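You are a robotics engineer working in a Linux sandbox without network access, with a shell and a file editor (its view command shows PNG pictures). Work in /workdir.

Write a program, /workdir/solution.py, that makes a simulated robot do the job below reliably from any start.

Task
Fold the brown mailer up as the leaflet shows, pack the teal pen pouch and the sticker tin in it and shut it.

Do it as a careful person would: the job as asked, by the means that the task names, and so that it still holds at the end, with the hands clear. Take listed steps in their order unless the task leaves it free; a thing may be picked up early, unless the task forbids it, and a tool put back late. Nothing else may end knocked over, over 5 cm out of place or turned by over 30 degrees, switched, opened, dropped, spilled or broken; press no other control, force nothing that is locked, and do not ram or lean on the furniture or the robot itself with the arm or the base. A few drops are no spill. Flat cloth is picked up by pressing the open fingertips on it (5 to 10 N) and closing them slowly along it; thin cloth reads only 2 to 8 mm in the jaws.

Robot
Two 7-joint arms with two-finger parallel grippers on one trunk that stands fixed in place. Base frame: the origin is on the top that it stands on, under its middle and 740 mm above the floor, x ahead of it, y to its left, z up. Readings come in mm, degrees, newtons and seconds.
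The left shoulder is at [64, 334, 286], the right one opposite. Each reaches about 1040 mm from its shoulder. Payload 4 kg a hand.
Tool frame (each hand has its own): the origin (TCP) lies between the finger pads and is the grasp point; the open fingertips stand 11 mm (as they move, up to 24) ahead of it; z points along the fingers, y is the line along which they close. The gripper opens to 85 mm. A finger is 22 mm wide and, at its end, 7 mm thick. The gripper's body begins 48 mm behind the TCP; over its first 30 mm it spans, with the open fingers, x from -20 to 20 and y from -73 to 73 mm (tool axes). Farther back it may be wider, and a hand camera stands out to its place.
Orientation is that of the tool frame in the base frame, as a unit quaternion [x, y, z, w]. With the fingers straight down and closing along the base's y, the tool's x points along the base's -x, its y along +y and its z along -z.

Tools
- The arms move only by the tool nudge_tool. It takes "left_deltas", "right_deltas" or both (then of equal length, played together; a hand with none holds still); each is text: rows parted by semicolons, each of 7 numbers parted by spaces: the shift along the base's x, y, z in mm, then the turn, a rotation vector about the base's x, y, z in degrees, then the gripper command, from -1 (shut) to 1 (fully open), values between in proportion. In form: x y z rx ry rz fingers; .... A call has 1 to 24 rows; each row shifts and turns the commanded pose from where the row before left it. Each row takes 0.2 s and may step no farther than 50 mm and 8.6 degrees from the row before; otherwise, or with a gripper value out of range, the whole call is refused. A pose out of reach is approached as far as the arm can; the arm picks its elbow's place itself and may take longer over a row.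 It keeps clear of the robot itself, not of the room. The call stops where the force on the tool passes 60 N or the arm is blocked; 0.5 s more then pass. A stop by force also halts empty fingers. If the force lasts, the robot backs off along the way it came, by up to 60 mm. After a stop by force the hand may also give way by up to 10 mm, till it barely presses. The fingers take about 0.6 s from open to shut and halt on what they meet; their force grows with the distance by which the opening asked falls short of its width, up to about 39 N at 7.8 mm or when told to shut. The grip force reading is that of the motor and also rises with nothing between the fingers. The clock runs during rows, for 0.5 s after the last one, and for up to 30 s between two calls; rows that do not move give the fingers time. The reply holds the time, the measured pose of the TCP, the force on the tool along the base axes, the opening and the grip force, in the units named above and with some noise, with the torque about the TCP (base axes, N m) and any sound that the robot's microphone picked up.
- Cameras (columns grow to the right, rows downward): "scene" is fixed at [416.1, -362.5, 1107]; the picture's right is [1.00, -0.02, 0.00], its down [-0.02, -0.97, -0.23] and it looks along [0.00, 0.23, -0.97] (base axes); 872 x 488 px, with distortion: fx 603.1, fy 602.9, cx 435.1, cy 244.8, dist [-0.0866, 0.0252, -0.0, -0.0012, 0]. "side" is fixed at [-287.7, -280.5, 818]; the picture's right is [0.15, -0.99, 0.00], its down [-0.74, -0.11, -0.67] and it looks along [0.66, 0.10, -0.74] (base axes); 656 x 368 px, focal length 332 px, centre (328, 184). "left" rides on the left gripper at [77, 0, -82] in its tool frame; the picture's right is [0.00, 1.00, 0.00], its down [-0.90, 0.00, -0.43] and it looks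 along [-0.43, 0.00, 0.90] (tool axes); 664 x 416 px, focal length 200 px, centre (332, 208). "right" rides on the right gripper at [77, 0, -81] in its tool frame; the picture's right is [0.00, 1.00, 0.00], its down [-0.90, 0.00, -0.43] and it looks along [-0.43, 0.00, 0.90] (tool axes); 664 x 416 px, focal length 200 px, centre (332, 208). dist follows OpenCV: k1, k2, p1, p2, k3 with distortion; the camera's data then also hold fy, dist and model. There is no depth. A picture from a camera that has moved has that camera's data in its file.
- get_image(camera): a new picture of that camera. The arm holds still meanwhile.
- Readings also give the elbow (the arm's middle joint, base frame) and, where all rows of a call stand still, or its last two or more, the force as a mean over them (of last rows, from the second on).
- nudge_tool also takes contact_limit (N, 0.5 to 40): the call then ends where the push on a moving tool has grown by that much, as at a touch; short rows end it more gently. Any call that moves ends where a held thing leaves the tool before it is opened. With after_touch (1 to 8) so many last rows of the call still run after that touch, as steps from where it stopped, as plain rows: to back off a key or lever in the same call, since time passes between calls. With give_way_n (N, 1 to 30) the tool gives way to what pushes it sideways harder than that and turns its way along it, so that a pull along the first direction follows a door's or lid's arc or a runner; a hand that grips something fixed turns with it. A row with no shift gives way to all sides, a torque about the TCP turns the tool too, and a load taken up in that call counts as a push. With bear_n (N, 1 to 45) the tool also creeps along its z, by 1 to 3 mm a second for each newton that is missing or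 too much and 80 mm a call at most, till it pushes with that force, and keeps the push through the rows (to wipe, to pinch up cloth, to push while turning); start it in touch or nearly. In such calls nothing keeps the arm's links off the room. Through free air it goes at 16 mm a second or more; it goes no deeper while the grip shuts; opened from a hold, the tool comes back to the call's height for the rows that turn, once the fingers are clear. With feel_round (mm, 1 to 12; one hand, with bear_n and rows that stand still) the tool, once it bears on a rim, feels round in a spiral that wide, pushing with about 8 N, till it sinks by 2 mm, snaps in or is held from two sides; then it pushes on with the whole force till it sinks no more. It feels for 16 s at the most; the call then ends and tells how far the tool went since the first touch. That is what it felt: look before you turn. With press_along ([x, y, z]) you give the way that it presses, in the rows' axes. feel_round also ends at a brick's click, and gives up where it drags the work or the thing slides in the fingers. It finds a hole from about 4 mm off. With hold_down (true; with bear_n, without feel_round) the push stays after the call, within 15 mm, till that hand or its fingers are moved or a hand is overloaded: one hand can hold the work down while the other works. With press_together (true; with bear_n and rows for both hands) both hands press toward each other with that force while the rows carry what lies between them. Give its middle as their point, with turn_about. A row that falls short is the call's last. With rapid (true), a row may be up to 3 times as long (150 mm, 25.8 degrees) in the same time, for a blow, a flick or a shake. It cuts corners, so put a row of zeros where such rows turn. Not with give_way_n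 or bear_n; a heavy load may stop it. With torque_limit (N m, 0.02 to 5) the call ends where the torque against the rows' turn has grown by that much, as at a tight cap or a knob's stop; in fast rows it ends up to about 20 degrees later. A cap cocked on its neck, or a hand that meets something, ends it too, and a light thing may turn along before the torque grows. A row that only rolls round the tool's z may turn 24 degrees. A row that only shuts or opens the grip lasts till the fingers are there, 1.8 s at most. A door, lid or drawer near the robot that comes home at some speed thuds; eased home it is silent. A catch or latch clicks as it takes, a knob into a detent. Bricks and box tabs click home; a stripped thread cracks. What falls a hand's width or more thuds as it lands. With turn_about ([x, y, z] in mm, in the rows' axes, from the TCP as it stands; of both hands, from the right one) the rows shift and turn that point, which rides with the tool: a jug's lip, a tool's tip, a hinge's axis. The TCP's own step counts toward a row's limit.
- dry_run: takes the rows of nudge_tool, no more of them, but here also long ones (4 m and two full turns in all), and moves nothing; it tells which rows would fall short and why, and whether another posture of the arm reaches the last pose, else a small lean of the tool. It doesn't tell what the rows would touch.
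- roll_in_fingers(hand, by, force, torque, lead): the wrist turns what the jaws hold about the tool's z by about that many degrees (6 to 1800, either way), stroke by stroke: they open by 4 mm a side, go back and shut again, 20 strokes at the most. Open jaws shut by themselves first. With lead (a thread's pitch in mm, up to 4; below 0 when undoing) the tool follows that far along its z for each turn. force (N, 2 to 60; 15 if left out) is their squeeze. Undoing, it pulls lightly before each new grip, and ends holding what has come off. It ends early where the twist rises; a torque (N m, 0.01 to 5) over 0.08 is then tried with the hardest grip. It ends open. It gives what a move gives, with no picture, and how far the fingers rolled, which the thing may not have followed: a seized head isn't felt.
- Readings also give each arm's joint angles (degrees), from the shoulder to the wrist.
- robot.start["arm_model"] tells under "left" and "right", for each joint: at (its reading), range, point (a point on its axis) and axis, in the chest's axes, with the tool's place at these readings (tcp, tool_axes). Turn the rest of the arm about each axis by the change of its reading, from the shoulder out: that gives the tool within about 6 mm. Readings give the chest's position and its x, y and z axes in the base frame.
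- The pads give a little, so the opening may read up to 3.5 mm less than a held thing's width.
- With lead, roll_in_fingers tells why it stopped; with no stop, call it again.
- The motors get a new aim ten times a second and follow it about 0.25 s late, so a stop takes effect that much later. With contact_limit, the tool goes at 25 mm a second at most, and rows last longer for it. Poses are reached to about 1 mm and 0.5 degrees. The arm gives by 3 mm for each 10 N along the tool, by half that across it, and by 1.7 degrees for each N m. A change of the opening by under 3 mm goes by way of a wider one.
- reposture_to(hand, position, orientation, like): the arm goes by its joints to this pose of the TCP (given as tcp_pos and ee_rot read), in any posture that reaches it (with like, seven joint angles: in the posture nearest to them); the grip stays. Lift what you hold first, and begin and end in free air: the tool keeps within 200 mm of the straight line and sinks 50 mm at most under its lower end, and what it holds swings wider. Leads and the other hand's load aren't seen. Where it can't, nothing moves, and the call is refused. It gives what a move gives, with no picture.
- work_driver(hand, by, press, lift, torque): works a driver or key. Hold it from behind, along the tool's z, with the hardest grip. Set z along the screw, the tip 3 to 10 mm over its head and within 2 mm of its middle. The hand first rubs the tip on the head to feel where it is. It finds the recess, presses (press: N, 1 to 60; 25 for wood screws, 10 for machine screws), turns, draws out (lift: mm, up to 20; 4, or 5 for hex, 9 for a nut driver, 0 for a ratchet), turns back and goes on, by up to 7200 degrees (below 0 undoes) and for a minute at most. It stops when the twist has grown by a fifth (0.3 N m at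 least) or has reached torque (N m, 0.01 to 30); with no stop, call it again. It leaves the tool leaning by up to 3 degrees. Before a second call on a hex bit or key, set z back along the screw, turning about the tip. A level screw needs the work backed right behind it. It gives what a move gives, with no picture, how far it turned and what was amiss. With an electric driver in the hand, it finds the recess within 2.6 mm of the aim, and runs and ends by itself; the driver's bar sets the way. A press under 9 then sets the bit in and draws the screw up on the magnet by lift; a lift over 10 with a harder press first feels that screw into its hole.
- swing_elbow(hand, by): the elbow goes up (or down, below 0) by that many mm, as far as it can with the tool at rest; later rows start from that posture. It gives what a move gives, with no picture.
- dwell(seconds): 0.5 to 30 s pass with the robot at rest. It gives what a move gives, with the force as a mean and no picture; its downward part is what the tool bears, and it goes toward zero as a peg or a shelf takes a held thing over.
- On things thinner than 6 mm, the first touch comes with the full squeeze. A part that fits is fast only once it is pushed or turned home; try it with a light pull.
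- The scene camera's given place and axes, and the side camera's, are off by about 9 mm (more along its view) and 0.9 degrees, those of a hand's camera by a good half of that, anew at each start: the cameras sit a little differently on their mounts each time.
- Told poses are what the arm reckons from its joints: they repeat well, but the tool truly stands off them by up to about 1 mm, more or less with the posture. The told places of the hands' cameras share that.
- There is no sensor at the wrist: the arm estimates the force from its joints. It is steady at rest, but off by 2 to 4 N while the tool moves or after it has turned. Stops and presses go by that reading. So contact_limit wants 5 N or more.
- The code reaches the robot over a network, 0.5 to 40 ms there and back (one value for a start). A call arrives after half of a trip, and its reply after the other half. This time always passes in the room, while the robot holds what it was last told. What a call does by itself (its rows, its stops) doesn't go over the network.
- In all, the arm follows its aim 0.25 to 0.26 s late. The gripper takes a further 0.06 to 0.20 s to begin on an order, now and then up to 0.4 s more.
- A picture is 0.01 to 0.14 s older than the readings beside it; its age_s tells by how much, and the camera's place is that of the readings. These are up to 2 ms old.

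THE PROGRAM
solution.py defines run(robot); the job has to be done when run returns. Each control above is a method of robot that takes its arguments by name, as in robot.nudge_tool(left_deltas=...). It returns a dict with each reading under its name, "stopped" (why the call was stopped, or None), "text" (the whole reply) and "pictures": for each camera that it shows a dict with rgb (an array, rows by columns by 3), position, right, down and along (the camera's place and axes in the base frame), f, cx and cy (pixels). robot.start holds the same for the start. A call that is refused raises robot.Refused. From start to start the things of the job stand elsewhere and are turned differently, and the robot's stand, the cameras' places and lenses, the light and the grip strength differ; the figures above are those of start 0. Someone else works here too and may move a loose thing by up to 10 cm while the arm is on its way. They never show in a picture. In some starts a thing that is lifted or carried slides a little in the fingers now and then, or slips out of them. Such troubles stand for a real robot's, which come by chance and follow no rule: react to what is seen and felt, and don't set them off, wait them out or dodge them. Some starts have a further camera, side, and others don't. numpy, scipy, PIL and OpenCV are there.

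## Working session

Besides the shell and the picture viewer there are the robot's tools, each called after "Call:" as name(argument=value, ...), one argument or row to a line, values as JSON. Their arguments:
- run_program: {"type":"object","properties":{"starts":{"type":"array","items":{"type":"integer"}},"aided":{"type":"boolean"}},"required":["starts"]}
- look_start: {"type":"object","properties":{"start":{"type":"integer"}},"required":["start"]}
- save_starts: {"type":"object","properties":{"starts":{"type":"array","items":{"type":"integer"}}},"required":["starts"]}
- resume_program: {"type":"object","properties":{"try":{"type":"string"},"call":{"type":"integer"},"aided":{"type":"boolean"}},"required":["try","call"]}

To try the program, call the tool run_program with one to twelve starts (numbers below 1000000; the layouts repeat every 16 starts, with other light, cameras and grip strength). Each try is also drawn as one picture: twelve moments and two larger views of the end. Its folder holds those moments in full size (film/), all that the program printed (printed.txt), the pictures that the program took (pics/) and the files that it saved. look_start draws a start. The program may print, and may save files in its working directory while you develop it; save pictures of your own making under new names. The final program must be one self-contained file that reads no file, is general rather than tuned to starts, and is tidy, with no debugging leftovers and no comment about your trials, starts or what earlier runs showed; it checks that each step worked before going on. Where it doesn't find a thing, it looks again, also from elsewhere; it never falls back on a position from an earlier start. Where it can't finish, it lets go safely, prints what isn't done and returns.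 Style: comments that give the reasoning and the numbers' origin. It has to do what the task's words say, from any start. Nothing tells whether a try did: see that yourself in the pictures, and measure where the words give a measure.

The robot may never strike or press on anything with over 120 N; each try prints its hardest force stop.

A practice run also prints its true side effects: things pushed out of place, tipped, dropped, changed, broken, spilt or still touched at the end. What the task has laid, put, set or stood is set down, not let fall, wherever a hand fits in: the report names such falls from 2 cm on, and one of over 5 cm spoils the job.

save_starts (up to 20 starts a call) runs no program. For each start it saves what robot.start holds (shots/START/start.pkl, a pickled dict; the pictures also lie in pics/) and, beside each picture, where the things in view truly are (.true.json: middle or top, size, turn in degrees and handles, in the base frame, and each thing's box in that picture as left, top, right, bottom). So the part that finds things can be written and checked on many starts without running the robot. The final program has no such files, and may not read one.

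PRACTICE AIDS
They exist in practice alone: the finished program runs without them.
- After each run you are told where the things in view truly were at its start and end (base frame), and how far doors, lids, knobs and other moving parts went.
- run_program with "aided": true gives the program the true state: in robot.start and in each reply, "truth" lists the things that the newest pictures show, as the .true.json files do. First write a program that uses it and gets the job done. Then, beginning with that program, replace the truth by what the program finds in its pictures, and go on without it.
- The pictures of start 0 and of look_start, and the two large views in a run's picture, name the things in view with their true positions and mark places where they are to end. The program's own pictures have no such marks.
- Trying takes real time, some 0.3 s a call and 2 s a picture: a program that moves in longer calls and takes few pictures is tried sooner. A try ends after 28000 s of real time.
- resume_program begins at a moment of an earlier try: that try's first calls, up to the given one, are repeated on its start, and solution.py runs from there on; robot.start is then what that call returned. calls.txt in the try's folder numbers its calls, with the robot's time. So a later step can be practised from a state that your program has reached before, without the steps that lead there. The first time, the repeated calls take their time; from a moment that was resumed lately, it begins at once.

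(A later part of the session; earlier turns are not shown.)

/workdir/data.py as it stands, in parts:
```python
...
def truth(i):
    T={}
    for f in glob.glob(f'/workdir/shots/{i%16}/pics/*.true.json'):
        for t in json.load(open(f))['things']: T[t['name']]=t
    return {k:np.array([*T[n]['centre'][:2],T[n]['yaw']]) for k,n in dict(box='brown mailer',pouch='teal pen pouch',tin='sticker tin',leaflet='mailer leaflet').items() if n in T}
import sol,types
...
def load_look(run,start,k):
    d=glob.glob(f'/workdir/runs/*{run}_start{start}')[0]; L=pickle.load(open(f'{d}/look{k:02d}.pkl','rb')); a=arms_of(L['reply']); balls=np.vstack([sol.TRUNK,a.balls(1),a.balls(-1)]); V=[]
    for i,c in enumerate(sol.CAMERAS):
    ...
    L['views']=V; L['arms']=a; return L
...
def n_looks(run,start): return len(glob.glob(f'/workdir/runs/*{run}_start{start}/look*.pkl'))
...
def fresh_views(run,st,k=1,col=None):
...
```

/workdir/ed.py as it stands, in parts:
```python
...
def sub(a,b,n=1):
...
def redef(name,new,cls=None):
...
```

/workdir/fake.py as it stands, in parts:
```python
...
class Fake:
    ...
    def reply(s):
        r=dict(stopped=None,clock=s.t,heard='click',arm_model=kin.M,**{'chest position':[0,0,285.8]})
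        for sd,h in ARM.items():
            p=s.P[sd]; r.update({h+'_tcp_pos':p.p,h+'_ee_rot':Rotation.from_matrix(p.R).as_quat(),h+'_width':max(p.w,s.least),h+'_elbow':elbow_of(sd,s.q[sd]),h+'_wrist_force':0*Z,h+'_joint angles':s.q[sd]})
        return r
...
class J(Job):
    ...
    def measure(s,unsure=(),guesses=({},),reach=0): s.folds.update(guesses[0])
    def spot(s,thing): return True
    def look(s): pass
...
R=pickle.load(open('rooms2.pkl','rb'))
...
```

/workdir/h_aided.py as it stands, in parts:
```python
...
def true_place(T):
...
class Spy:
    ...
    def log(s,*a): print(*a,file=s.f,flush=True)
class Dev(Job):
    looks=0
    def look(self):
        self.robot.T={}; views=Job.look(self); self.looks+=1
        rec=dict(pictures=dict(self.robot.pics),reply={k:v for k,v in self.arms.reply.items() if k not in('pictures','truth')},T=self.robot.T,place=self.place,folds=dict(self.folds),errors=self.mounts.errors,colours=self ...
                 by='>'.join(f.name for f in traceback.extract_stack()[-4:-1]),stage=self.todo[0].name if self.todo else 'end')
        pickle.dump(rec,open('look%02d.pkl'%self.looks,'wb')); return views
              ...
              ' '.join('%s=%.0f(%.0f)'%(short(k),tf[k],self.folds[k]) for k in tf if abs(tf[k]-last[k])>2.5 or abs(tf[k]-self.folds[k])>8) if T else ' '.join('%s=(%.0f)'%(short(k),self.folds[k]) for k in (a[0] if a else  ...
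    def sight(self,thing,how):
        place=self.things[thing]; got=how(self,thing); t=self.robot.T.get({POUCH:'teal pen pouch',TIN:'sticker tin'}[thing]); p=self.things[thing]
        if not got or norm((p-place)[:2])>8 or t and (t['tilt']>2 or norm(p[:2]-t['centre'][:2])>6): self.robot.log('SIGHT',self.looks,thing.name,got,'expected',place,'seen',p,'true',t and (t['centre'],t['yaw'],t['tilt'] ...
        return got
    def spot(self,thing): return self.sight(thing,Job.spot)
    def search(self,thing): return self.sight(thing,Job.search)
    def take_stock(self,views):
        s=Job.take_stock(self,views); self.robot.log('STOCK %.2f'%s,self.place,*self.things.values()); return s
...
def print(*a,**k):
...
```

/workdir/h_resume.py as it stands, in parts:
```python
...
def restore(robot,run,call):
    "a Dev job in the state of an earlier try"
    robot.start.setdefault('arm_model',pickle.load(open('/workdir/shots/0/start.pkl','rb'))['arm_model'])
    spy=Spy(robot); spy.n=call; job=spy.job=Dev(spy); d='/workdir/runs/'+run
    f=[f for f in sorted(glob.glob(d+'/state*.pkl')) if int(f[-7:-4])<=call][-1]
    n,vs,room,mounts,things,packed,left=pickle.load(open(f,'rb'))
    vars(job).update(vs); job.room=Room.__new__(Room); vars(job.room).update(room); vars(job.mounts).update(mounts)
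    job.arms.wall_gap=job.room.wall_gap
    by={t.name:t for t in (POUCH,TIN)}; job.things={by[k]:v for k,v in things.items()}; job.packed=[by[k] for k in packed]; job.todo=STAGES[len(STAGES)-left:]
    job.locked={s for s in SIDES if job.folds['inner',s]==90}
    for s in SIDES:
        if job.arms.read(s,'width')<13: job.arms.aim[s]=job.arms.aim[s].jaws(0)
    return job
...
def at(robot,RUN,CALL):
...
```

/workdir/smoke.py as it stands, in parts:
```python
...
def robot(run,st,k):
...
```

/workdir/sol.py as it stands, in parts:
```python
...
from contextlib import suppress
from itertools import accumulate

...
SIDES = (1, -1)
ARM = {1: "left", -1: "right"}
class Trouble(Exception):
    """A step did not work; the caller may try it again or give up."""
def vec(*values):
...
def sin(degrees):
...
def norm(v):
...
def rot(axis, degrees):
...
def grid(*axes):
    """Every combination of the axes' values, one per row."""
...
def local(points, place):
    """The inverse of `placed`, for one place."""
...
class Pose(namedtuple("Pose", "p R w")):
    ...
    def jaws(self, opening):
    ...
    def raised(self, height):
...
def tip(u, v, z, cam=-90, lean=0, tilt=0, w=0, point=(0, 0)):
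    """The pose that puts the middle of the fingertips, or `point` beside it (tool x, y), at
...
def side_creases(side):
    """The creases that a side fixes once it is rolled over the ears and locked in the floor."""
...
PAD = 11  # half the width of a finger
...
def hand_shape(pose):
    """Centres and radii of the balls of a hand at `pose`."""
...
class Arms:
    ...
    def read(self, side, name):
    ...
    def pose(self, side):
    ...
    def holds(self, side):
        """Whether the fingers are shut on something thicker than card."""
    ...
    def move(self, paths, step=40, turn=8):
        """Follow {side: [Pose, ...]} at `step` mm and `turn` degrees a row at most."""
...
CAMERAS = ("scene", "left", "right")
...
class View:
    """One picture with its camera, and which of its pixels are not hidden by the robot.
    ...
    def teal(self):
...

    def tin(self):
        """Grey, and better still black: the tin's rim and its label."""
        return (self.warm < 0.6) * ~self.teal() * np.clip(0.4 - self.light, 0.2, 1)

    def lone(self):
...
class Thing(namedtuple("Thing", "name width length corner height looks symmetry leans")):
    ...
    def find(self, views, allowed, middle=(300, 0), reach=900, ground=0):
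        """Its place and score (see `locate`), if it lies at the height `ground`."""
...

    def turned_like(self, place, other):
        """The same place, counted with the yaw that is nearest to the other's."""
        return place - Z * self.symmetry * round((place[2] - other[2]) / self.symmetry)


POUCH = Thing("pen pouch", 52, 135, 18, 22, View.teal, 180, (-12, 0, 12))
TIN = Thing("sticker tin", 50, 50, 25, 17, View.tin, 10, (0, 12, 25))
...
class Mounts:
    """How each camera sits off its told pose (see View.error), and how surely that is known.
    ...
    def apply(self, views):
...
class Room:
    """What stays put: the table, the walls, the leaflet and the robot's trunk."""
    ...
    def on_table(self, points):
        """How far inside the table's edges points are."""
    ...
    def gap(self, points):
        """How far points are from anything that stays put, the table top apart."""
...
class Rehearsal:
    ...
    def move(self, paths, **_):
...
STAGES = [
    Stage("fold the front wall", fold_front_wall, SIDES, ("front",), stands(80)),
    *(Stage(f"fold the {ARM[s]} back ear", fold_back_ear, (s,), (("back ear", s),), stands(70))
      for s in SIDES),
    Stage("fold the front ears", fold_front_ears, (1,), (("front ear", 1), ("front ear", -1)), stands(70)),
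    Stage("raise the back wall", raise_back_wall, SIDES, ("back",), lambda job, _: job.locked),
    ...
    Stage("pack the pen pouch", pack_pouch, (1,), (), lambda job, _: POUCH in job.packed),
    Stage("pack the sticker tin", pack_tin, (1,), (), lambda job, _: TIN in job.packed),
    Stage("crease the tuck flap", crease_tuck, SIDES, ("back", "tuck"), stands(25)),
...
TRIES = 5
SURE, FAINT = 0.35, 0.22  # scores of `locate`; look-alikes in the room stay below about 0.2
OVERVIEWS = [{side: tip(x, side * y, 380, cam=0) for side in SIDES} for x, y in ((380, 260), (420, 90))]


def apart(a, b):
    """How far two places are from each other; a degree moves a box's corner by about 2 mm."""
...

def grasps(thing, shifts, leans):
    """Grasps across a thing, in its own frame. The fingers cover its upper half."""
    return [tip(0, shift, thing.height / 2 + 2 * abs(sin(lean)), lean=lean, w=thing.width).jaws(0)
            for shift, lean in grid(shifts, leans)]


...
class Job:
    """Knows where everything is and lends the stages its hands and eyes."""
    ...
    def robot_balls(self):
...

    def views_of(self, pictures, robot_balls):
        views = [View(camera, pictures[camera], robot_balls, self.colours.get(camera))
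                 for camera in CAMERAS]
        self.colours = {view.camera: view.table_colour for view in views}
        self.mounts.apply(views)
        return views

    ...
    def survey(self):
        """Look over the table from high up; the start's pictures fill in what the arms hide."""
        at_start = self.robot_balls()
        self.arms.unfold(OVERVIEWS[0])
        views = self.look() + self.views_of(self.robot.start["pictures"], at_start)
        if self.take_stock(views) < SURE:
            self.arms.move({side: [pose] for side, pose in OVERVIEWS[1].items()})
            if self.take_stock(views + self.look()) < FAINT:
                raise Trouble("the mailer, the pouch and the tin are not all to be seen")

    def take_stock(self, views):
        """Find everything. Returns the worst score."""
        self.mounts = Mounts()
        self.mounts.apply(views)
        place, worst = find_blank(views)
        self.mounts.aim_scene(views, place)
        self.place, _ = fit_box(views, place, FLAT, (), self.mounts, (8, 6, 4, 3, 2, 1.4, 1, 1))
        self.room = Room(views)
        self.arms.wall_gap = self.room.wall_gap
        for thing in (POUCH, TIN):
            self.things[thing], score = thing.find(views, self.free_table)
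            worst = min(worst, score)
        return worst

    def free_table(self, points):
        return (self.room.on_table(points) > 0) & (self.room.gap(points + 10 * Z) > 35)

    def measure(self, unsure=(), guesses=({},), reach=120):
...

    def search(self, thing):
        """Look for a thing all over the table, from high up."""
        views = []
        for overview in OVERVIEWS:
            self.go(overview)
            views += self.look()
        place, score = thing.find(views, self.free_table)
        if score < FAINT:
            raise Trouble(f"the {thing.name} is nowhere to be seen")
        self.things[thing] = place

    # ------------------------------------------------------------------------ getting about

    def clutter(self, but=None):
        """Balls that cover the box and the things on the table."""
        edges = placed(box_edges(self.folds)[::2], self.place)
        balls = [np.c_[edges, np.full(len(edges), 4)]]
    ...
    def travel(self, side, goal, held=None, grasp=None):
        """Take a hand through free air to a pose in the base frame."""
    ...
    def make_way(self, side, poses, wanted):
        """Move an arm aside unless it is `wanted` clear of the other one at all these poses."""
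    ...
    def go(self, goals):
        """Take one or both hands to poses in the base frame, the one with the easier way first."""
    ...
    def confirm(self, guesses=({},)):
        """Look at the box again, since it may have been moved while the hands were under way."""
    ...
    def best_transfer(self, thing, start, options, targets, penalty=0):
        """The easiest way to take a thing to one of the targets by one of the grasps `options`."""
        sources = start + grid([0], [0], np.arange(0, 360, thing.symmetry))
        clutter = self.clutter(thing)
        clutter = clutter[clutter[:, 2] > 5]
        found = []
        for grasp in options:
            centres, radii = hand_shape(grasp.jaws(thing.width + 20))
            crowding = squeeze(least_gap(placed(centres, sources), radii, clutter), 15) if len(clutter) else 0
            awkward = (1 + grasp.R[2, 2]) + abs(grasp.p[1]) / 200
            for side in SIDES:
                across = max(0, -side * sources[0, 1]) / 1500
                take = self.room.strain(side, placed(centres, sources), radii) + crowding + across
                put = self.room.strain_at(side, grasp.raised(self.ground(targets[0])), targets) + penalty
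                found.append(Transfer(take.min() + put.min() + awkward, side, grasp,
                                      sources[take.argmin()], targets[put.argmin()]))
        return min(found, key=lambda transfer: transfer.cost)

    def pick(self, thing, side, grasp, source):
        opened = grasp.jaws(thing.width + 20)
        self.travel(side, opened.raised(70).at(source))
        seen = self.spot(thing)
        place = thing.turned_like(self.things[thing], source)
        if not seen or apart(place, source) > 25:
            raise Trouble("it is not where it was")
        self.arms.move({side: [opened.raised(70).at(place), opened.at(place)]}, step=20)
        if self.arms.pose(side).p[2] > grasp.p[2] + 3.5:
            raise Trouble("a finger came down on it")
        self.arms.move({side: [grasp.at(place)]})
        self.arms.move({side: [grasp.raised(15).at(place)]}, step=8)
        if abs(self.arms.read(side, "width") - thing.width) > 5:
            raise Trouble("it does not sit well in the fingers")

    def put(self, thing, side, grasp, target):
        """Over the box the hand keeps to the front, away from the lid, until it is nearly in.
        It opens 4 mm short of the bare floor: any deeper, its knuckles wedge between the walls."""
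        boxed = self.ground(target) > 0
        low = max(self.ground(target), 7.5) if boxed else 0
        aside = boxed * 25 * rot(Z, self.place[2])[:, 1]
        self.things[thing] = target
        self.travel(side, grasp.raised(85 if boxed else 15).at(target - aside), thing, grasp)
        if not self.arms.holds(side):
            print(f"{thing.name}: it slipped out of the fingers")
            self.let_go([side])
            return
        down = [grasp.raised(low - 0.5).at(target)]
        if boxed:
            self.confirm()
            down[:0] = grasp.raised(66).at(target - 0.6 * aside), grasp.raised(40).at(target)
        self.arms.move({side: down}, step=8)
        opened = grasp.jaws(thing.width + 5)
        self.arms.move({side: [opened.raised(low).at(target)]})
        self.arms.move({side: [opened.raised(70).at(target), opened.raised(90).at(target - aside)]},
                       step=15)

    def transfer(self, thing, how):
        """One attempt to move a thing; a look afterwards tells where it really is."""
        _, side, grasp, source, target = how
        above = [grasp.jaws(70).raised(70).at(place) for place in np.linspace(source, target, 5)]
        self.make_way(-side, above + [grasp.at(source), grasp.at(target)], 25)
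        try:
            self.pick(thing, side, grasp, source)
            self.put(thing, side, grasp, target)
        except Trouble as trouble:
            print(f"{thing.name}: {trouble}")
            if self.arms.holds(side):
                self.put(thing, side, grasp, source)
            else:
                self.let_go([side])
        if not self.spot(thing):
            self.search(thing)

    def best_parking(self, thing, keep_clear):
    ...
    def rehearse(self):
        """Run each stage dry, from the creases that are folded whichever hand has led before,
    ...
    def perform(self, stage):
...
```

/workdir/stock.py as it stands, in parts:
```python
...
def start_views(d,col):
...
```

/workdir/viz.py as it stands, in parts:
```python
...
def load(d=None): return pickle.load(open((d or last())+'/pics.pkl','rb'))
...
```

View /workdir/v/a.png

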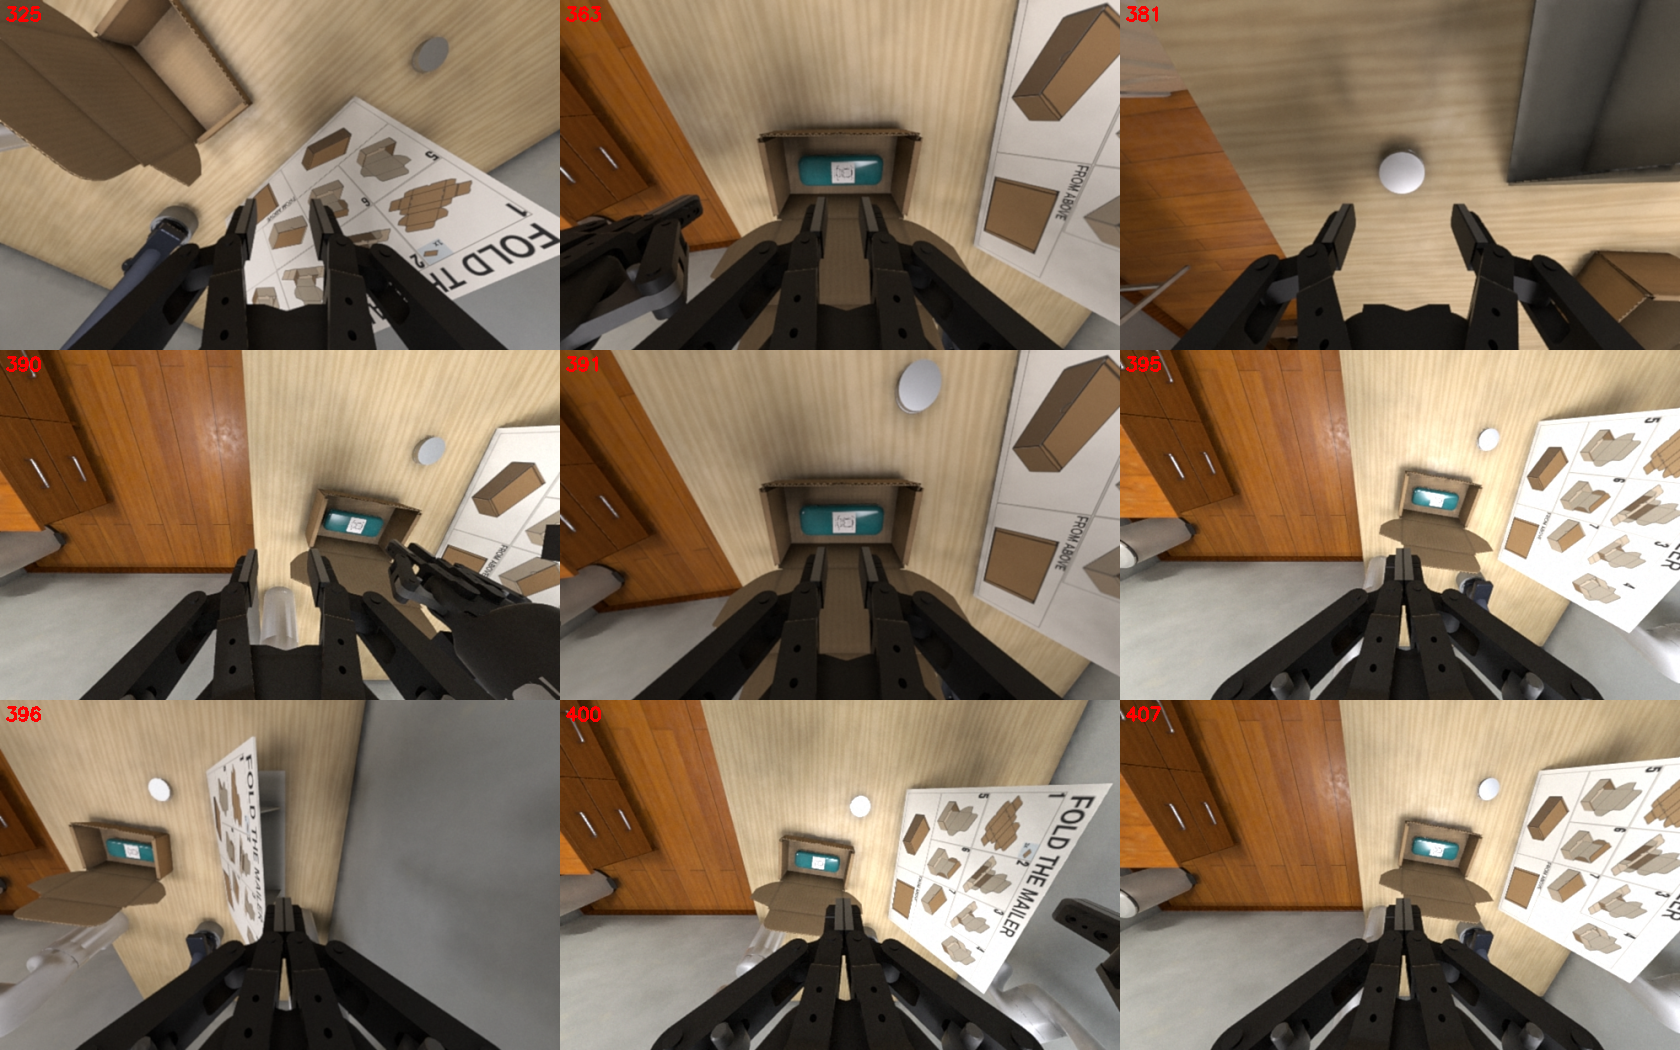

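```bash
cd /workdir && cat stock.py; cat smoke.py; sed -n 1,25p rp.py
```

```text
"offline survey check: python3 stock.py run start..."
from data import *
import sys,solution as S
from PIL import Image
def start_views(d,col):
    V=[]
    lay=int(d.split('start')[1])%16
    st=pickle.load(open(f'/workdir/shots/{lay}/start.pkl','rb')); a=arms_of(st); balls=np.vstack([sol.TRUNK,a.balls(1),a.balls(-1)])
    for c in sol.CAMERAS:
        p=json.load(open(f'{d}/pics/000_{c}.json')); p['rgb']=np.array(Image.open(f'{d}/pics/000_{c}.png').convert('RGB')); V.append(sol.View(c,p,balls,col[c]))
    return V
run=sys.argv[1]
for st in sys.argv[2:] or [d.split('start')[1] for d in sorted(glob.glob(f'runs/{run}_*'))]:
    d=glob.glob(f'/workdir/runs/*{run}_start{st}')[0]
    V=fresh_views(run,st); V+=start_views(d,{v.camera:v.table_colour for v in V}); T=truth(int(st))
    place,s0=sol.find_blank(V); m=sol.Mounts(); m.aim_scene(V,place); place,_=sol.fit_box(V,place,sol.FLAT,(),m,(8,6,4,3,2,1.4,1,1)); room=sol.Room(V)
    ft=lambda p:(room.on_table(p)>0)&(room.gap(p+10*sol.Z)>35)
    o=[st,*["%.2f"%np.divide(*np.add(sol.agreement([v],place,sol.FLAT),1e-9)) for v in V[:3]],'blank %.2f'%s0,place-start_truth(int(st))]
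    for n,t in (('pouch',sol.POUCH),('tin',sol.TIN)):
        p,s=t.find(V,ft); _,s2=t.find(V,lambda q:ft(q)&(sol.norm(q[...,:2]-p[:2])>110)); o+=[n,'%.2f/%.2f'%(s,s2),(p-T[n])[:2] if n in T else '?']
    print(*o,'leaf',room.leaflet-T['leaflet'] if 'leaflet' in T else room.leaflet,flush=True)
"replays saved pictures through the Job's seeing code"
from data import *
import solution as S,types,os
os.chdir('/tmp')
def robot(run,st,k):
    L=load_look(run,st,k); pics={c:{**L['pictures'][c],'rgb':v.rgb} for c,v in zip(S.CAMERAS,L['views'])}; rep={**L['reply'],'pictures':pics,'stopped':None,**MODEL}
    f=lambda **k:rep
    return L,types.SimpleNamespace(start=rep,Refused=KeyError,get_image=f,nudge_tool=f,reposture_to=f,swing_elbow=f,dwell=f)
L,r=robot('036',12,1); spy=S.Spy(r); j=spy.job=S.Dev(spy); j.survey(); print(j.place,*j.things.values())
j.search(S.TIN); j.recover(S.STAGES[4],S.OVERVIEWS[0]); print(j.place,*j.things.values(),{short(k):round(v) for k,v in j.folds.items() if abs(v)>4})
L,spy.r=robot('036',12,39); j.place=L['place']; j.folds=L['folds']; j.arms.reply=L['reply']
for t in (S.POUCH,S.TIN):
    j.things[t]=j.place+[50,50,0]; print(j.spot(t),j.things[t]-j.place); j.pack(t,(90,)); print(j.packed[-1].name)
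"rp.py RUN:START.. : replay the tracking over all looks from the saved priors; prints only deviations"
from data import *
from sol import *
import sys
for a in sys.argv[1:]:
    run,st=a.split(':'); st=int(st); d=glob.glob(f'runs/{run}_start{st}')[0]; out=[]; sh=[]
    for k in range(2,n_looks(run,st)+1):
        L=pickle.load(open(f'{d}/look{k:02d}.pkl','rb'))
        if 'measure' not in L['by'] or 'recover' in L['by']: continue
        L=load_look(run,st,k); tp,tf,tilt=true_state(L); lim=crease_limits([s for s in SIDES if L['folds']['inner',s]==90]); f0={n:np.clip(L['folds'][n],*lim[n]) for n in NAMES}
        stage=[s for s in STAGES if s.name==L['stage']][0]; uns=stage.creases if L['by'].startswith('perform') else ()
        if L['by'].startswith(('bend_side','lock_side','lift_flap')) or stage is STAGES[-1]: continue
        p,f,share=track_box(L['views'],L['place'],[f0],lim,uns,120,None); sh.append(share)
        bad=' '.join('%s=%.0f(%.0f)'%(short(n),tf[n],f[n]) for n in tf if abs(tf[n]-f[n])>(4 if n in('back','lid') else 10))
        if bad or share<.5 or tp is not None and apart(p,tp)>3.5: out.append('L%d %.2f e%.0f %s'%(k,share,apart(p,tp) if tp is not None else -1,bad))
    print(a,'min %.2f mean %.2f'%(min(sh),np.mean(sh)),'; '.join(out),flush=True)
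```

```bash
cd /workdir && cat > t1.py <<'EOF'
from data import *
import sys
sys.argv=sys.argv[:1]+['none']+sys.argv[1:]; todo=sys.argv[2:]; sys.argv=sys.argv[:2]
from stock import start_views
for run in todo:
  for d in sorted(glob.glob(f'/workdir/runs/{run}_*')):
    st=d.split('start')[1]
    V=fresh_views(run,st); V+=start_views(d,{v.camera:v.table_colour for v in V})
    n,vs,rm,mounts,things,packed,left=pickle.load(open(sorted(glob.glob(d+'/state*.pkl'))[0],'rb'))
    room=sol.Room.__new__(sol.Room); vars(room).update(rm); m=sol.Mounts(); vars(m).update(mounts); m.apply(V)
    ft=lambda p:(room.on_table(p)>0)&(room.gap(p+10*sol.Z)>35); o=[st]
    P,Q=things['sticker tin'],things['pen pouch']
    for fl in (.2,.8):
        t=sol.TIN._replace(looks=lambda v:(v.warm<.6)*~v.teal()*np.clip(.4-v.light,fl,1))
        near=lambda q,p,r:sol.norm(q[...,:2]-p[:2])<r
        s1=t.find(V,lambda q:near(q,P,30))[1]; s2=t.find(V,lambda q:near(q,Q,70))[1]; p3,s3=t.find(V,lambda q:ft(q)&~near(q,P,110)&~near(q,Q,110)); o+=['| %.2f %.2f %.2f'%(s1,s2,s3)]+[str(p3[:2].astype(int))]*(s3>.3)
    print(*o,flush=True)
EOF
(python3 t1.py 060 057 > /tmp/a1 & python3 t1.py 059 054 > /tmp/a2; wait); cat /tmp/a1 /tmp/a2 | sort -u -k1,1 | paste - - 
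```

```text
Traceback (most recent call last):
  File "/workdir/t1.py", line 16, in <module>
    s1=t.find(V,lambda q:near(q,P,30))[1]; s2=t.find(V,lambda q:near(q,Q,70))[1]; p3,s3=t.find(V,lambda q:ft(q)&~near(q,P,110)&~near(q,Q,110)); o+=['| %.2f %.2f %.2f'%(s1,s2,s3)]+[str(p3[:2].astype(int))]*(s3>.3)
                                                                                                                                                                                   ~~~~~~~~~~~~~~~~~~~~~~~~~^^~~~~~~
TypeError: can't multiply sequence by non-int of type 'numpy.bool'
Traceback (most recent call last):
  File "/workdir/t1.py", line 16, in <module>
    s1=t.find(V,lambda q:near(q,P,30))[1]; s2=t.find(V,lambda q:near(q,Q,70))[1]; p3,s3=t.find(V,lambda q:ft(q)&~near(q,P,110)&~near(q,Q,110)); o+=['| %.2f %.2f %.2f'%(s1,s2,s3)]+[str(p3[:2].astype(int))]*(s3>.3)
                                                                                                                                                                                   ~~~~~~~~~~~~~~~~~~~~~~~~~^^~~~~~~
TypeError: can't multiply sequence by non-int of type 'numpy.bool'
```

```bash
cd /workdir && sed -i 's/\*(s3>.3)/*int(s3>.3)/' t1.py; (python3 t1.py 060 057 > /tmp/a1 & python3 t1.py 059 054 > /tmp/a2; wait); cat /tmp/a1 /tmp/a2 | sort -u -k1,1 | paste - - 
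```

```text
212 | 0.56 0.09 0.15 | 0.74 0.34 0.16	222 | 0.45 0.11 0.17 | 0.54 0.34 0.16
305 | 0.43 0.18 0.17 | 0.73 0.43 0.17	306 | 0.53 0.13 0.18 | 0.70 0.46 0.18
309 | 0.52 0.09 0.15 | 0.75 0.39 0.16	310 | 0.55 0.14 0.17 | 0.72 0.49 0.17
313 | 0.44 0.14 0.17 | 0.71 0.43 0.17	317 | 0.52 0.14 0.24 | 0.70 0.43 0.24
318 | 0.59 0.13 0.17 | 0.72 0.38 0.17	319 | 0.55 0.10 0.17 | 0.77 0.40 0.17
320 | 0.68 0.12 0.21 | 0.77 0.34 0.18	322 | 0.56 0.19 0.21 | 0.74 0.46 0.21
400 | 0.63 0.08 0.12 | 0.75 0.27 0.12	402 | 0.27 0.15 0.18 | 0.44 0.50 0.28
403 | 0.56 0.11 0.16 | 0.70 0.41 0.16	404 | 0.55 0.14 0.18 | 0.74 0.37 0.16
406 | 0.54 0.14 0.14 | 0.71 0.50 0.14	407 | 0.49 0.18 0.20 | 0.64 0.51 0.20
408 | 0.51 0.14 0.14 | 0.74 0.41 0.15	409 | 0.48 0.16 0.18 | 0.71 0.43 0.18
411 | 0.54 0.15 0.15 | 0.72 0.41 0.13	414 | 0.42 0.11 0.16 | 0.50 0.36 0.16
```

```bash
cd /workdir && cat > t2.py <<'EOF'
from data import *
import sys
for run in sys.argv[1:]:
  for d in sorted(glob.glob(f'/workdir/runs/{run}_*')):
    st=int(d.split('start')[1]); o=[st]
    for k in range(2,n_looks(run,st)+1):
        L=pickle.load(open(f'{d}/look{k:02d}.pkl','rb'))
        if L['stage']!='pack the sticker tin' or 'put' in L['by'] or 'sticker tin' not in L['T'] and 'spot' in L['by']: continue
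        L=load_look(run,st,k); tin=L['T'].get('sticker tin',{'centre':[0,0,9]})['centre']
        if tin[2]>40: continue
        t=sol.TIN._replace(looks=lambda v:(v.warm<.6)*~v.teal()*np.clip(.4-v.light,.8,1))
        if 'pick' in L['by']: p,s=t.find(L['views'],None,np.array(tin[:2]),40,0); o+=['pick %.2f e%.0f'%(s,sol.norm(p[:2]-tin[:2]))]; continue
        p,s=t.find(L['views'],None,L['place'][:2],80,25); o+=['IN %.2f e%.0f'%(s,sol.norm(p[:2]-tin[:2])) if tin[2]>25 else 'no %.2f'%s]
    print(*o,flush=True)
EOF
(python3 t2.py 060 057 > /tmp/a1 & python3 t2.py 059 054 > /tmp/a2; wait); cat /tmp/a1 /tmp/a2 | sort -u -k1,1 | paste - - 
```

```text
212 no 0.32 no 0.34 IN 0.62 e3 IN 0.61 e3 IN 0.61 e3	222 no 0.25 no 0.26 IN 0.40 e0 IN 0.38 e0 IN 0.39 e1
305 no 0.32 no 0.32 IN 0.69 e1 IN 0.69 e2 IN 0.69 e1	306 no 0.32 no 0.37 IN 0.69 e2 IN 0.69 e2 IN 0.67 e1
309 no 0.34 no 0.34 no 0.38 no 0.42 no 0.49 no 0.50 no 0.39 IN 0.60 e2 IN 0.60 e2 IN 0.61 e3	310 no 0.30 no 0.34 IN 0.57 e0 IN 0.57 e0 IN 0.57 e1
313 no 0.34 no 0.37 IN 0.68 e1 IN 0.68 e1 IN 0.68 e2	317 no 0.28 no 0.33 IN 0.66 e0 IN 0.66 e1 IN 0.66 e0
318 no 0.29 no 0.34 IN 0.62 e1 IN 0.62 e0 IN 0.63 e0	319 no 0.33 no 0.37 IN 0.62 e1 IN 0.62 e1 IN 0.62 e1
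320 no 0.32 no 0.44 IN 0.65 e1 IN 0.63 e1 IN 0.64 e1	322 no 0.28 no 0.32 IN 0.69 e2 IN 0.69 e2 IN 0.69 e2
400 no 0.26 no 0.26 IN 0.67 e2 IN 0.67 e2 IN 0.67 e2	402 no 0.29 no 0.35 IN 0.68 e0 IN 0.69 e0 IN 0.69 e1
403 no 0.34 no 0.40 IN 0.59 e4 IN 0.58 e4 IN 0.59 e4	404 no 0.28 no 0.34 IN 0.67 e1 IN 0.67 e2 IN 0.67 e2
406 no 0.34 no 0.41 IN 0.65 e1 IN 0.66 e1 IN 0.65 e2	407 no 0.29 no 0.35 IN 0.69 e2 IN 0.68 e2 IN 0.69 e2
408 no 0.35 no 0.40 no 0.39 no 0.39 no 0.39 IN 0.58 e1 IN 0.59 e1 IN 0.58 e1	409 no 0.33 no 0.36 no 0.38 no 0.37 no 0.37 IN 0.68 e2 IN 0.67 e2 IN 0.67 e3
411 no 0.34 no 0.38 IN 0.59 e3 IN 0.59 e2 IN 0.58 e2	414 no 0.22 no 0.17 IN 0.42 e1 IN 0.42 e1 IN 0.42 e1
```

```bash
cd /workdir && cat > t3.py <<'EOF'
from data import *
import sys
np.set_printoptions(precision=0,suppress=True)
TIN=sol.TIN._replace(looks=lambda v:(v.warm<.6)*~v.teal()*np.clip(.4-v.light,.8,1))
for run in sys.argv[1:]:
  for d in sorted(glob.glob(f'/workdir/runs/{run}_*')):
    st=int(d.split('start')[1]); o=[st]
    for k in range(2,n_looks(run,st)+1):
        L=pickle.load(open(f'{d}/look{k:02d}.pkl','rb'))
        if 'spot' not in L['by']: continue
        L=load_look(run,st,k)
        c=[(sol.norm(np.array(L['T'][n]['centre'])-L['reply'][h+'_tcp_pos']),i,n,t) for i,h in ((1,'left'),(2,'right')) for n,t in (('sticker tin',TIN),('teal pen pouch',sol.POUCH)) if n in L['T']]
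        if not c: continue
        dd,i,n,t=min(c); P=np.array(L['T'][n]['centre'])
        if dd>150: continue
        g=round(P[2]-t.height/2); p,s=t.find(L['views'][i:i+1],None,P[:2],40,g); e=sol.local(np.r_[p[:2],0],np.r_[P[:2],L['T'][n]['yaw']])
        o+=['%s%s%.2f(%.0f)'%(n[-3],'B'*(g>1),s,abs(e[1]) if t is sol.POUCH else sol.norm(e))]
        if t is sol.POUCH: o+=['lab%.2f'%TIN.find(L['views'][i:i+1],None,P[:2],80,25*(g>1))[1]]
    print(*o,flush=True)
EOF
(python3 t3.py 060 > /tmp/a1 & python3 t3.py 059 057 > /tmp/a2; wait); cat /tmp/a1 /tmp/a2 | sort -u -k1,1 | cut -c1-170
```

```text
212 u0.66(3) lab0.43 u0.32(13) lab0.17 t0.58(2) t0.63(2) u0.53(4) lab0.46 u0.66(4) lab0.47 u0.66(2) lab0.44 uB0.56(3) lab0.32 t0.68(3) tB0.61(3)
305 t0.69(4) t0.60(2) u0.65(3) lab0.43 uB0.64(3) lab0.30 t0.69(2) tB0.62(1)
313 t0.67(1) t0.67(1) u0.68(1) lab0.42 uB0.54(1) lab0.30 t0.67(2) tB0.61(1)
317 t0.69(2) t0.69(3) u0.68(3) lab0.45 u0.62(2) lab0.45 u0.68(1) lab0.45 uB0.53(1) lab0.32 t0.68(1) tB0.60(1)
318 t0.65(1) t0.66(1) u0.67(1) lab0.44 uB0.67(2) lab0.32 t0.64(2) tB0.58(0)
319 u0.51(4) lab0.35 u0.67(4) lab0.45 t0.66(0) t0.67(1) u0.67(2) lab0.43 uB0.53(2) lab0.32 t0.66(1) tB0.55(2)
320 u0.63(4) lab0.51 u0.65(4) lab0.49 u0.65(3) lab0.45 uB0.66(2) lab0.38 t0.69(2) tB0.59(1)
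322 t0.65(2) t0.65(3) t0.65(1) u0.67(2) lab0.44 uB0.61(2) lab0.34 t0.61(1) tB0.62(2)
400 u0.63(5) lab0.52 u0.65(5) lab0.47 u0.66(3) lab0.45 uB0.66(2) lab0.36 t0.70(1) tB0.64(1)
402 t0.65(2) t0.65(2) u0.64(2) lab0.45 uB0.56(1) lab0.37 t0.61(1) tB0.63(1)
403 u0.66(4) lab0.47 u0.65(6) lab0.46 u0.66(3) lab0.44 uB0.56(2) lab0.34 t0.63(1) tB0.58(3)
404 u0.67(3) lab0.43 u0.46(4) lab0.38 t0.62(10) t0.69(1) t0.68(0) t0.67(1) u0.67(2) lab0.43 uB0.56(3) lab0.30 t0.68(1) tB0.61(1)
406 t0.48(0) t0.68(2) u0.52(5) lab0.45 u0.65(5) lab0.45 u0.68(2) lab0.41 uB0.62(1) lab0.31 t0.69(1) tB0.62(1)
407 u0.63(4) lab0.43 u0.65(6) lab0.47 u0.66(5) lab0.45 u0.65(6) lab0.46 u0.66(4) lab0.45 u0.65(4) lab0.46 u0.66(5) lab0.45 u0.65(5) lab0.45 u0.66(5) lab0.45 u0.65(7) lab0
408 u0.65(1) lab0.43 u0.61(2) lab0.41 u0.60(1) lab0.39 u0.59(1) lab0.44 t0.65(1) t0.68(1) u0.67(1) lab0.44 uB0.56(3) lab0.32 t0.68(2) t0.67(1) t0.67(1) tB0.51(1)
409 t0.69(1) t0.67(1) u0.68(2) lab0.44 uB0.56(2) lab0.30 t0.68(0) t0.65(1) tB0.59(2)
411 u0.66(2) lab0.46 uB0.61(2) lab0.33 t0.70(1) tB0.60(1)
414 t0.64(1) t0.62(0) u0.64(2) lab0.42 uB0.63(2) lab0.39 t0.63(1) tB0.56(1)
```

```bash
cd /workdir && cat > /tmp/e.py <<'EOF'
from ed import *
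redef('tin','''    def tin(self):
        """Grey like the tin's bare metal, and better still black like its label."""
        return (self.warm < 0.6) * ~self.teal() * np.clip(0.4 - self.light, 0.8, 1)
''',cls='View')
sub('''    def turned_like(self''','''    def on_edge(self):
        """The thing as it looks when it stands on its narrow side."""
        return self._replace(width=self.height, corner=self.height / 2, height=0.7 * self.width, symmetry=180)

    def turned_like(self''')
redef('grasps','''def grasps(thing, shifts, leans):
    """Grasps across a thing, in its own frame, with the fingertips just clear of the table."""
    return [tip(0, shift, max(5, 2.5 + PAD * abs(sin(lean))), lean=lean, w=thing.width).jaws(0)
            for shift, lean in grid(shifts, leans)]
''')
sub('''SURE, FAINT = 0.35, 0.22  # scores of `locate`; look-alikes in the room stay below about 0.2''',
'''SURE, FAINT = 0.42, 0.25  # scores of `locate`; look-alikes in the room stay below about 0.2''')
sub('''        for thing in (POUCH, TIN):
            self.things[thing], score = thing.find(views, self.free_table)
            worst = min(worst, score)
        return worst

    def free_table(self, points):
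        return (self.room.on_table(points) > 0) & (self.room.gap(points + 10 * Z) > 35)
''','''        return min(worst, *self.find_things(views).values())

    def may_lie(self, thing, points):
        """Where on the table a thing is sought. The pouch's label would pass for the tin."""
        free = (self.room.on_table(points) > 0) & (self.room.gap(points + 10 * Z) > 20)
        if thing is TIN:
            pouch = self.things.get(POUCH, self.place + 90 * Z)
            free &= (abs(local(points, pouch)[..., :2]) > (40, 80)).any(-1)
        return free

    def find_things(self, views):
        """Seek the things that are not yet packed all over the table. Returns their scores."""
        scores = {}
        for thing in (POUCH, TIN)[len(self.packed):]:
            place, scores[thing] = thing.find(views, partial(self.may_lie, thing))
            if scores[thing] > FAINT:
                self.things[thing] = place
        return scores
''')
sub('from itertools','from functools import partial\nfrom itertools')
redef('views_of','''    def views_of(self, pictures, robot_balls, cameras=CAMERAS):
        views = [View(camera, pictures[camera], robot_balls, self.colours.get(camera))
                 for camera in cameras]
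        self.colours.update({view.camera: view.table_colour for view in views})
        self.mounts.apply(views)
        return views
''',cls='Job')
redef('look','''    def look(self, cameras=CAMERAS):
        pictures = {name: self.robot.get_image(camera=name)["pictures"][name] for name in cameras}
        return self.views_of(pictures, self.robot_balls(), cameras)
''',cls='Job')
redef('spot','''    def spot(self, thing, side, place):
        """Look for a thing near a place, from the hand above it. Returns whether it is seen."""
        views, ground = self.look([ARM[side]]), self.ground(place)
        if ground:
            sights = [thing.find(views, None, place[:2], 70, ground)]
        else:
            sights = [shape.find(views, partial(self.may_lie, thing), place[:2], 130)
                      for shape in (thing, thing.on_edge())]
        place, score = max(sights, key=lambda sight: sight[1])
        if score > SURE:
            self.things[thing] = place
        return score > SURE
''',cls='Job')
redef('search','''    def search(self, thing):
        """Look for a thing all over the table from high up, and failing that in the box."""
        views = []
        for overview in OVERVIEWS:
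            self.go(overview)
            views += self.look()
        score = self.find_things(views)[thing]
        if score < SURE and self.locked:
            side = 1 if self.place[1] > 0 else -1
            self.make_way(-side, [OVER_BOX.at(self.place)], 25)
            self.travel(side, OVER_BOX.at(self.place))
            if self.spot(thing, side, self.place):
                return
        if score < FAINT:
            raise Trouble(f"the {thing.name} is nowhere to be seen")
''',cls='Job')
sub('''for x, y in ((380, 260), (420, 90))]
''','''for x, y in ((380, 260), (420, 90))]
OVER_BOX = tip(0, -15, 110, lean=8, w=70)
''')
redef('pick','''    def pick(self, thing, side, grasp, source):
        opened = grasp.jaws(thing.width + 24)
        self.travel(side, opened.raised(75).at(source))
        seen = self.spot(thing, side, source)
        place = thing.turned_like(self.things[thing], source)
        if not seen or apart(place, source) > 25:
            raise Trouble("it is not where it was")
        self.arms.move({side: [opened.raised(75).at(place), opened.raised(25).at(place)]}, step=20)
        self.arms.move({side: [opened.at(place)]}, step=7)
        if self.arms.pose(side).p[2] > grasp.p[2] + 4:
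            raise Trouble("a finger came down on it")
        self.arms.move({side: [grasp.at(place)]})
        if abs(self.arms.read(side, "width") - thing.height) < 5:
            self.topple(thing, side, grasp, place)
            raise Trouble("it stood on its edge")
        self.arms.move({side: [grasp.raised(15).at(place)]}, step=8)
        if abs(self.arms.read(side, "width") - thing.width) > 5:
            raise Trouble("it does not sit well in the fingers")

    def topple(self, thing, side, grasp, place):
        """Lay a thing flat that stands on its edge between the fingers: one of them pushes it
        over, away from the table's edge."""
        wide = grasp.jaws(85).raised(24).at(place)
        shift = max((sense * wide.R[:, 1] for sense in SIDES), key=lambda s: self.room.on_table(wide.p + s))
        self.arms.move({side: [wide.raised(-24)]})
        self.arms.move({side: [wide, wide._replace(p=wide.p + 58 * shift)]}, step=6)
        self.things[thing] = place + 37 * shift
''',cls='Job')
redef('put','''    def put(self, thing, side, grasp, target):
        """Over the box the hand keeps to the front, away from the lid, until it is nearly in.
        It opens with its tips 19 over the table: any deeper, its knuckles wedge between the walls."""
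        def check_grip():
            if not self.arms.holds(side):
                raise Trouble("it slipped out of the fingers")

        boxed = self.ground(target) > 0
        low = max(self.ground(target), 13.5) if boxed else 0
        aside = boxed * 25 * rot(Z, self.place[2])[:, 1]
        self.travel(side, grasp.raised(88 if boxed else 15).at(target - aside), thing, grasp)
        check_grip()
        down = [grasp.raised(low - 0.5).at(target)]
        if boxed:
            self.confirm()
            down[:0] = grasp.raised(70).at(target - 0.6 * aside), grasp.raised(45).at(target)
        self.arms.move({side: down}, step=8)
        check_grip()
        self.things[thing] = target
        opened = grasp.jaws(thing.width + 5)
        self.arms.move({side: [opened.raised(low).at(target)]})
        self.arms.move({side: [opened.raised(75).at(target), opened.raised(95).at(target - aside)]},
                       step=15)
''',cls='Job')
sub('''        if not self.spot(thing):
            self.search(thing)
''','''        if not self.spot(thing, side, self.things[thing]) and not self.ground(self.things[thing]):
            self.search(thing)
''')
sub('''        self.spot(thing)

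    def pack''','''        self.spot(thing, side, target)

    def pack''')
sub('''        views = self.look()
        for thing in self.things:
            place, score = thing.find(views, self.free_table)
            if score > SURE:
                self.things[thing] = place
''','''        self.find_things(self.look())
''')
sub('hand_shape(grasp.jaws(thing.width + 20))','hand_shape(grasp.jaws(thing.width + 24))')
EOF
python3 /tmp/e.py; python3 - <<'EOF'
s=open('/workdir/h_aided.py').read()
s=s.replace("def look(self):\n        self.robot.T={}; views=Job.look(self)","def look(self,cameras=CAMERAS):\n        self.robot.T={}; views=Job.look(self,cameras)")
s=s.replace("def sight(self,thing,how):","def sight(self,thing,how,*a):").replace("got=how(self,thing)","got=how(self,thing,*a)").replace("def spot(self,thing): return self.sight(thing,Job.spot)","def spot(self,thing,*a): return self.sight(thing,Job.spot,*a)")
s=s.replace("    def take_stock(self","    def find_things(self,views):\n        s=Job.find_things(self,views); self.robot.log('FIND',*['%s %.2f %s'%(t.name,v,self.things.get(t)) for t,v in s.items()]); return s\n    def take_stock(self")
open('/workdir/h_aided.py','w').write(s)
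s=open('/workdir/fake.py').read(); s=s.replace("def spot(s,thing):","def spot(s,*a):"); open('/workdir/fake.py','w').write(s)
s=open('/workdir/smoke.py').read(); s=s.replace("j.spot(t)","j.spot(t,1,j.place)"); open('/workdir/smoke.py','w').write(s)
open('/workdir/h_resume.py','a').write('''def fresh(robot,layout,left,things,packed):
    "a Dev job with a finished open box, from the truth"
    robot.start.setdefault('arm_model',pickle.load(open('/workdir/shots/0/start.pkl','rb'))['arm_model'])
    spy=Spy(robot); job=spy.job=Dev(spy); job.room=Room.__new__(Room); vars(job.room).update(vars(pickle.load(open('/workdir/rooms2.pkl','rb'))[layout][0])); job.arms.wall_gap=job.room.wall_gap
    for c in CAMERAS: spy.get_image(camera=c)
    job.place=true_place(spy.T); job.folds.update(front=88,back=87); job.locked={1,-1}; job.todo=STAGES[len(STAGES)-left:]
    for s in SIDES: job.folds.update(dict.fromkeys(side_creases(s),90))
    job.things,job.packed=things,packed
    return job
def finish(job,left):
    job.rehearse()
    try:
        while job.todo and len(job.todo)>left: job.perform(job.todo[0]); job.todo.pop(0)
        print('DONE')
    except Exception as e: print('FAIL',job.todo[0].name,repr(e)); job.robot.log(traceback.format_exc())
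''')
EOF
grep -h STOCK runs/05[4-9]*/log.txt runs/060*/log.txt | cut -c7-10 | sort | head -3; python3 stock.py 060 2>&1 | grep -o "blank 0..." | tr '\n' ' '
./mk h_aided.py && python3 smoke.py && ./fk 10 4; cat > x2.py <<'EOF'

def run(robot):
    job=fresh(robot,11,5,{POUCH:vec(198,-541,130),TIN:vec(145,171,0)},[]); job.measure(); job.search(POUCH); finish(job,3)
EOF
./mk h_aided.py h_resume.py x2.py
```

```text
0.40
0.40
0.40
blank 0.54 blank 0.48 blank 0.54 blank 0.60 blank 0.61 blank 0.52 blank 0.58 blank 0.57 blank 0.57 blank 0.56 [238.8 118.1 115.8] [ 198. -292.   10.] [249. 365.  -7.]
[239.2 117.7 115.8] [ 198. -292.   10.] [249. 366.  -7.] {}
False [50. 50.  0.]
pen pouch
True [ -1.   -2.  -77.9]
sticker tin

 10 S T0.4 S T0.0 T0.1 543 {travel 32, 'dev': (1.1,)}
 4 T0.2 T0.6 S S S T0.0 T0.1 586 {travel 39, 'dev': (1.1,), lock_side 7}
```

Call:
resume_program(
  try="061_start507",
  call=287,
  aided=true,
)

```text
start 507: the program ran to its end; ended at 659 s after 161 calls; force stops 0; side effects: none; picture: runs/062_start507/film.png
truly, at the start (base frame, mm): brown mailer middle [254.0, -154.0, 2.0], turned 115.0 degrees; teal pen pouch middle [228.0, -517.0, 11.0], turned -48.0 degrees; brown mailer inside top [250.0, -155.0, 3.0], turned 115.0 degrees; sticker tin middle [145.0, 171.0, 9.0], turned 133.0 degrees; brown mailer front wall middle [333.0, -117.0, 2.0], turned to 0.0 degrees (shut 90.0, open 0.0); brown mailer right front ear middle [282.0, -8.0, 2.0], turned to -0.0 degrees (shut 90.0, open 0.0); brown mailer left inner wall middle [337.0, -334.0, 2.0], turned to 0.0 degrees (shut 90.0, open 0.0); brown mailer right outer wall middle [199.0, -36.0, 2.0], turned to -0.0 degrees (shut 90.0, open 0.0); brown mailer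 left front ear middle [382.0, -226.0, 2.0], turned to -0.0 degrees (shut 90.0, open 0.0); brown mailer left wall top middle [323.0, -303.0, 2.0], turned to 0.0 degrees (shut 90.0, open 0.0); brown mailer right wall top middle [184.0, -4.0, 2.0], turned to 0.0 degrees (shut 90.0, open 0.0); brown mailer right inner wall middle [170.0, 27.0, 2.0], turned to 0.0 degrees (shut 90.0, open 0.0); brown mailer left outer wall middle [308.0, -272.0, 2.0], turned to -0.0 degrees (shut 90.0, open 0.0); brown mailer back wall middle [173.0, -191.0, 2.0], turned to -0.0 degrees (shut 90.0, open 0.0); brown mailer right back ear middle [125.0, -81.0, 2.0], turned to 0.0 degrees (shut 90.0, open 0.0); brown mailer left back ear middle [225.0, -299.0, 2.0], turned to 0.0 degrees (shut 90.0, open 0.0)
truly, at the end (base frame, mm): brown mailer middle [310.0, -142.0, 2.0], turned 100.0 degrees; teal pen pouch middle [310.0, -131.0, 14.0], turned 9.0 degrees; brown mailer inside top [307.0, -143.0, 3.0], turned 100.0 degrees; sticker tin middle [310.0, -141.0, 34.0], turned -126.0 degrees; brown mailer front wall middle [366.0, -132.0, 33.0], turned to 90.0 degrees (shut 90.0, open 0.0); brown mailer left lid wing middle [262.0, -262.0, 119.0], turned to 0.4 degrees (shut 90.0, open 0.0); brown mailer left wall top middle [327.0, -236.0, 64.0], turned to 92.0 degrees (shut 90.0, open 0.0); brown mailer lid middle [242.0, -154.0, 119.0], turned to -1.4 degrees (shut 90.0, open 0.0); brown mailer right wall top middle [294.0, -48.0, 64.0], turned to 92.1 degrees (shut 90.0, open 0.0); brown mailer left outer wall middle [328.0, -239.0, 33.0], turned to 89.6 degrees (shut 90.0, open 0.0); brown mailer back wall middle [252.0, -152.0, 33.0], turned to 84.6 degrees (shut 90.0, open 0.0);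 brown mailer left inner wall middle [326.0, -232.0, 33.0], turned to 87.3 degrees (shut 90.0, open 0.0); brown mailer right front ear middle [325.0, -43.0, 32.0], turned to 89.5 degrees (shut 90.0, open 0.0); brown mailer left front ear middle [358.0, -230.0, 32.0], turned to 89.5 degrees (shut 90.0, open 0.0); brown mailer right inner wall middle [295.0, -52.0, 33.0], turned to 87.3 degrees (shut 90.0, open 0.0); brown mailer left back ear middle [293.0, -242.0, 34.0], turned to 89.5 degrees (shut 90.0, open 0.0)
truly, parts that move: brown mailer front wall turns from 90 (shut) to 0 (open) degrees: 0 at the start, -0.1 to 147.1 on the way, 90 at the end; brown mailer right front ear turns from 90 (shut) to 0 (open) degrees: -0 at the start, -27.9 to 149.6 on the way, 89.5 at the end; brown mailer left inner wall turns from 90 (shut) to 0 (open) degrees: 0 at the start, -0.3 to 109.8 on the way, 87.3 at the end; brown mailer right outer wall turns from 90 (shut) to 0 (open) degrees: -0 at the start, -0.1 to 90.4 on the way, 89.6 at the end; brown mailer left front ear turns from 90 (shut) to 0 (open) degrees: -0 at the start, -27.9 to 150.7 on the way, 89.5 at the end; brown mailer left wall top turns from 90 (shut) to 0 (open) degrees: 0 at the start, 0 to 93.9 on the way, 92 at the end; brown mailer right wall top turns from 90 (shut) to 0 (open) degrees: 0 at the start, 0 to 99.4 on the way, 92.1 at the end; brown mailer right inner wall turns from 90 (shut) to 0 (open) degrees: 0 at the start, 0 to 109.8 on the way, 87.3 at the end
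60 pen pouch: it stood on its edge
DONE
```

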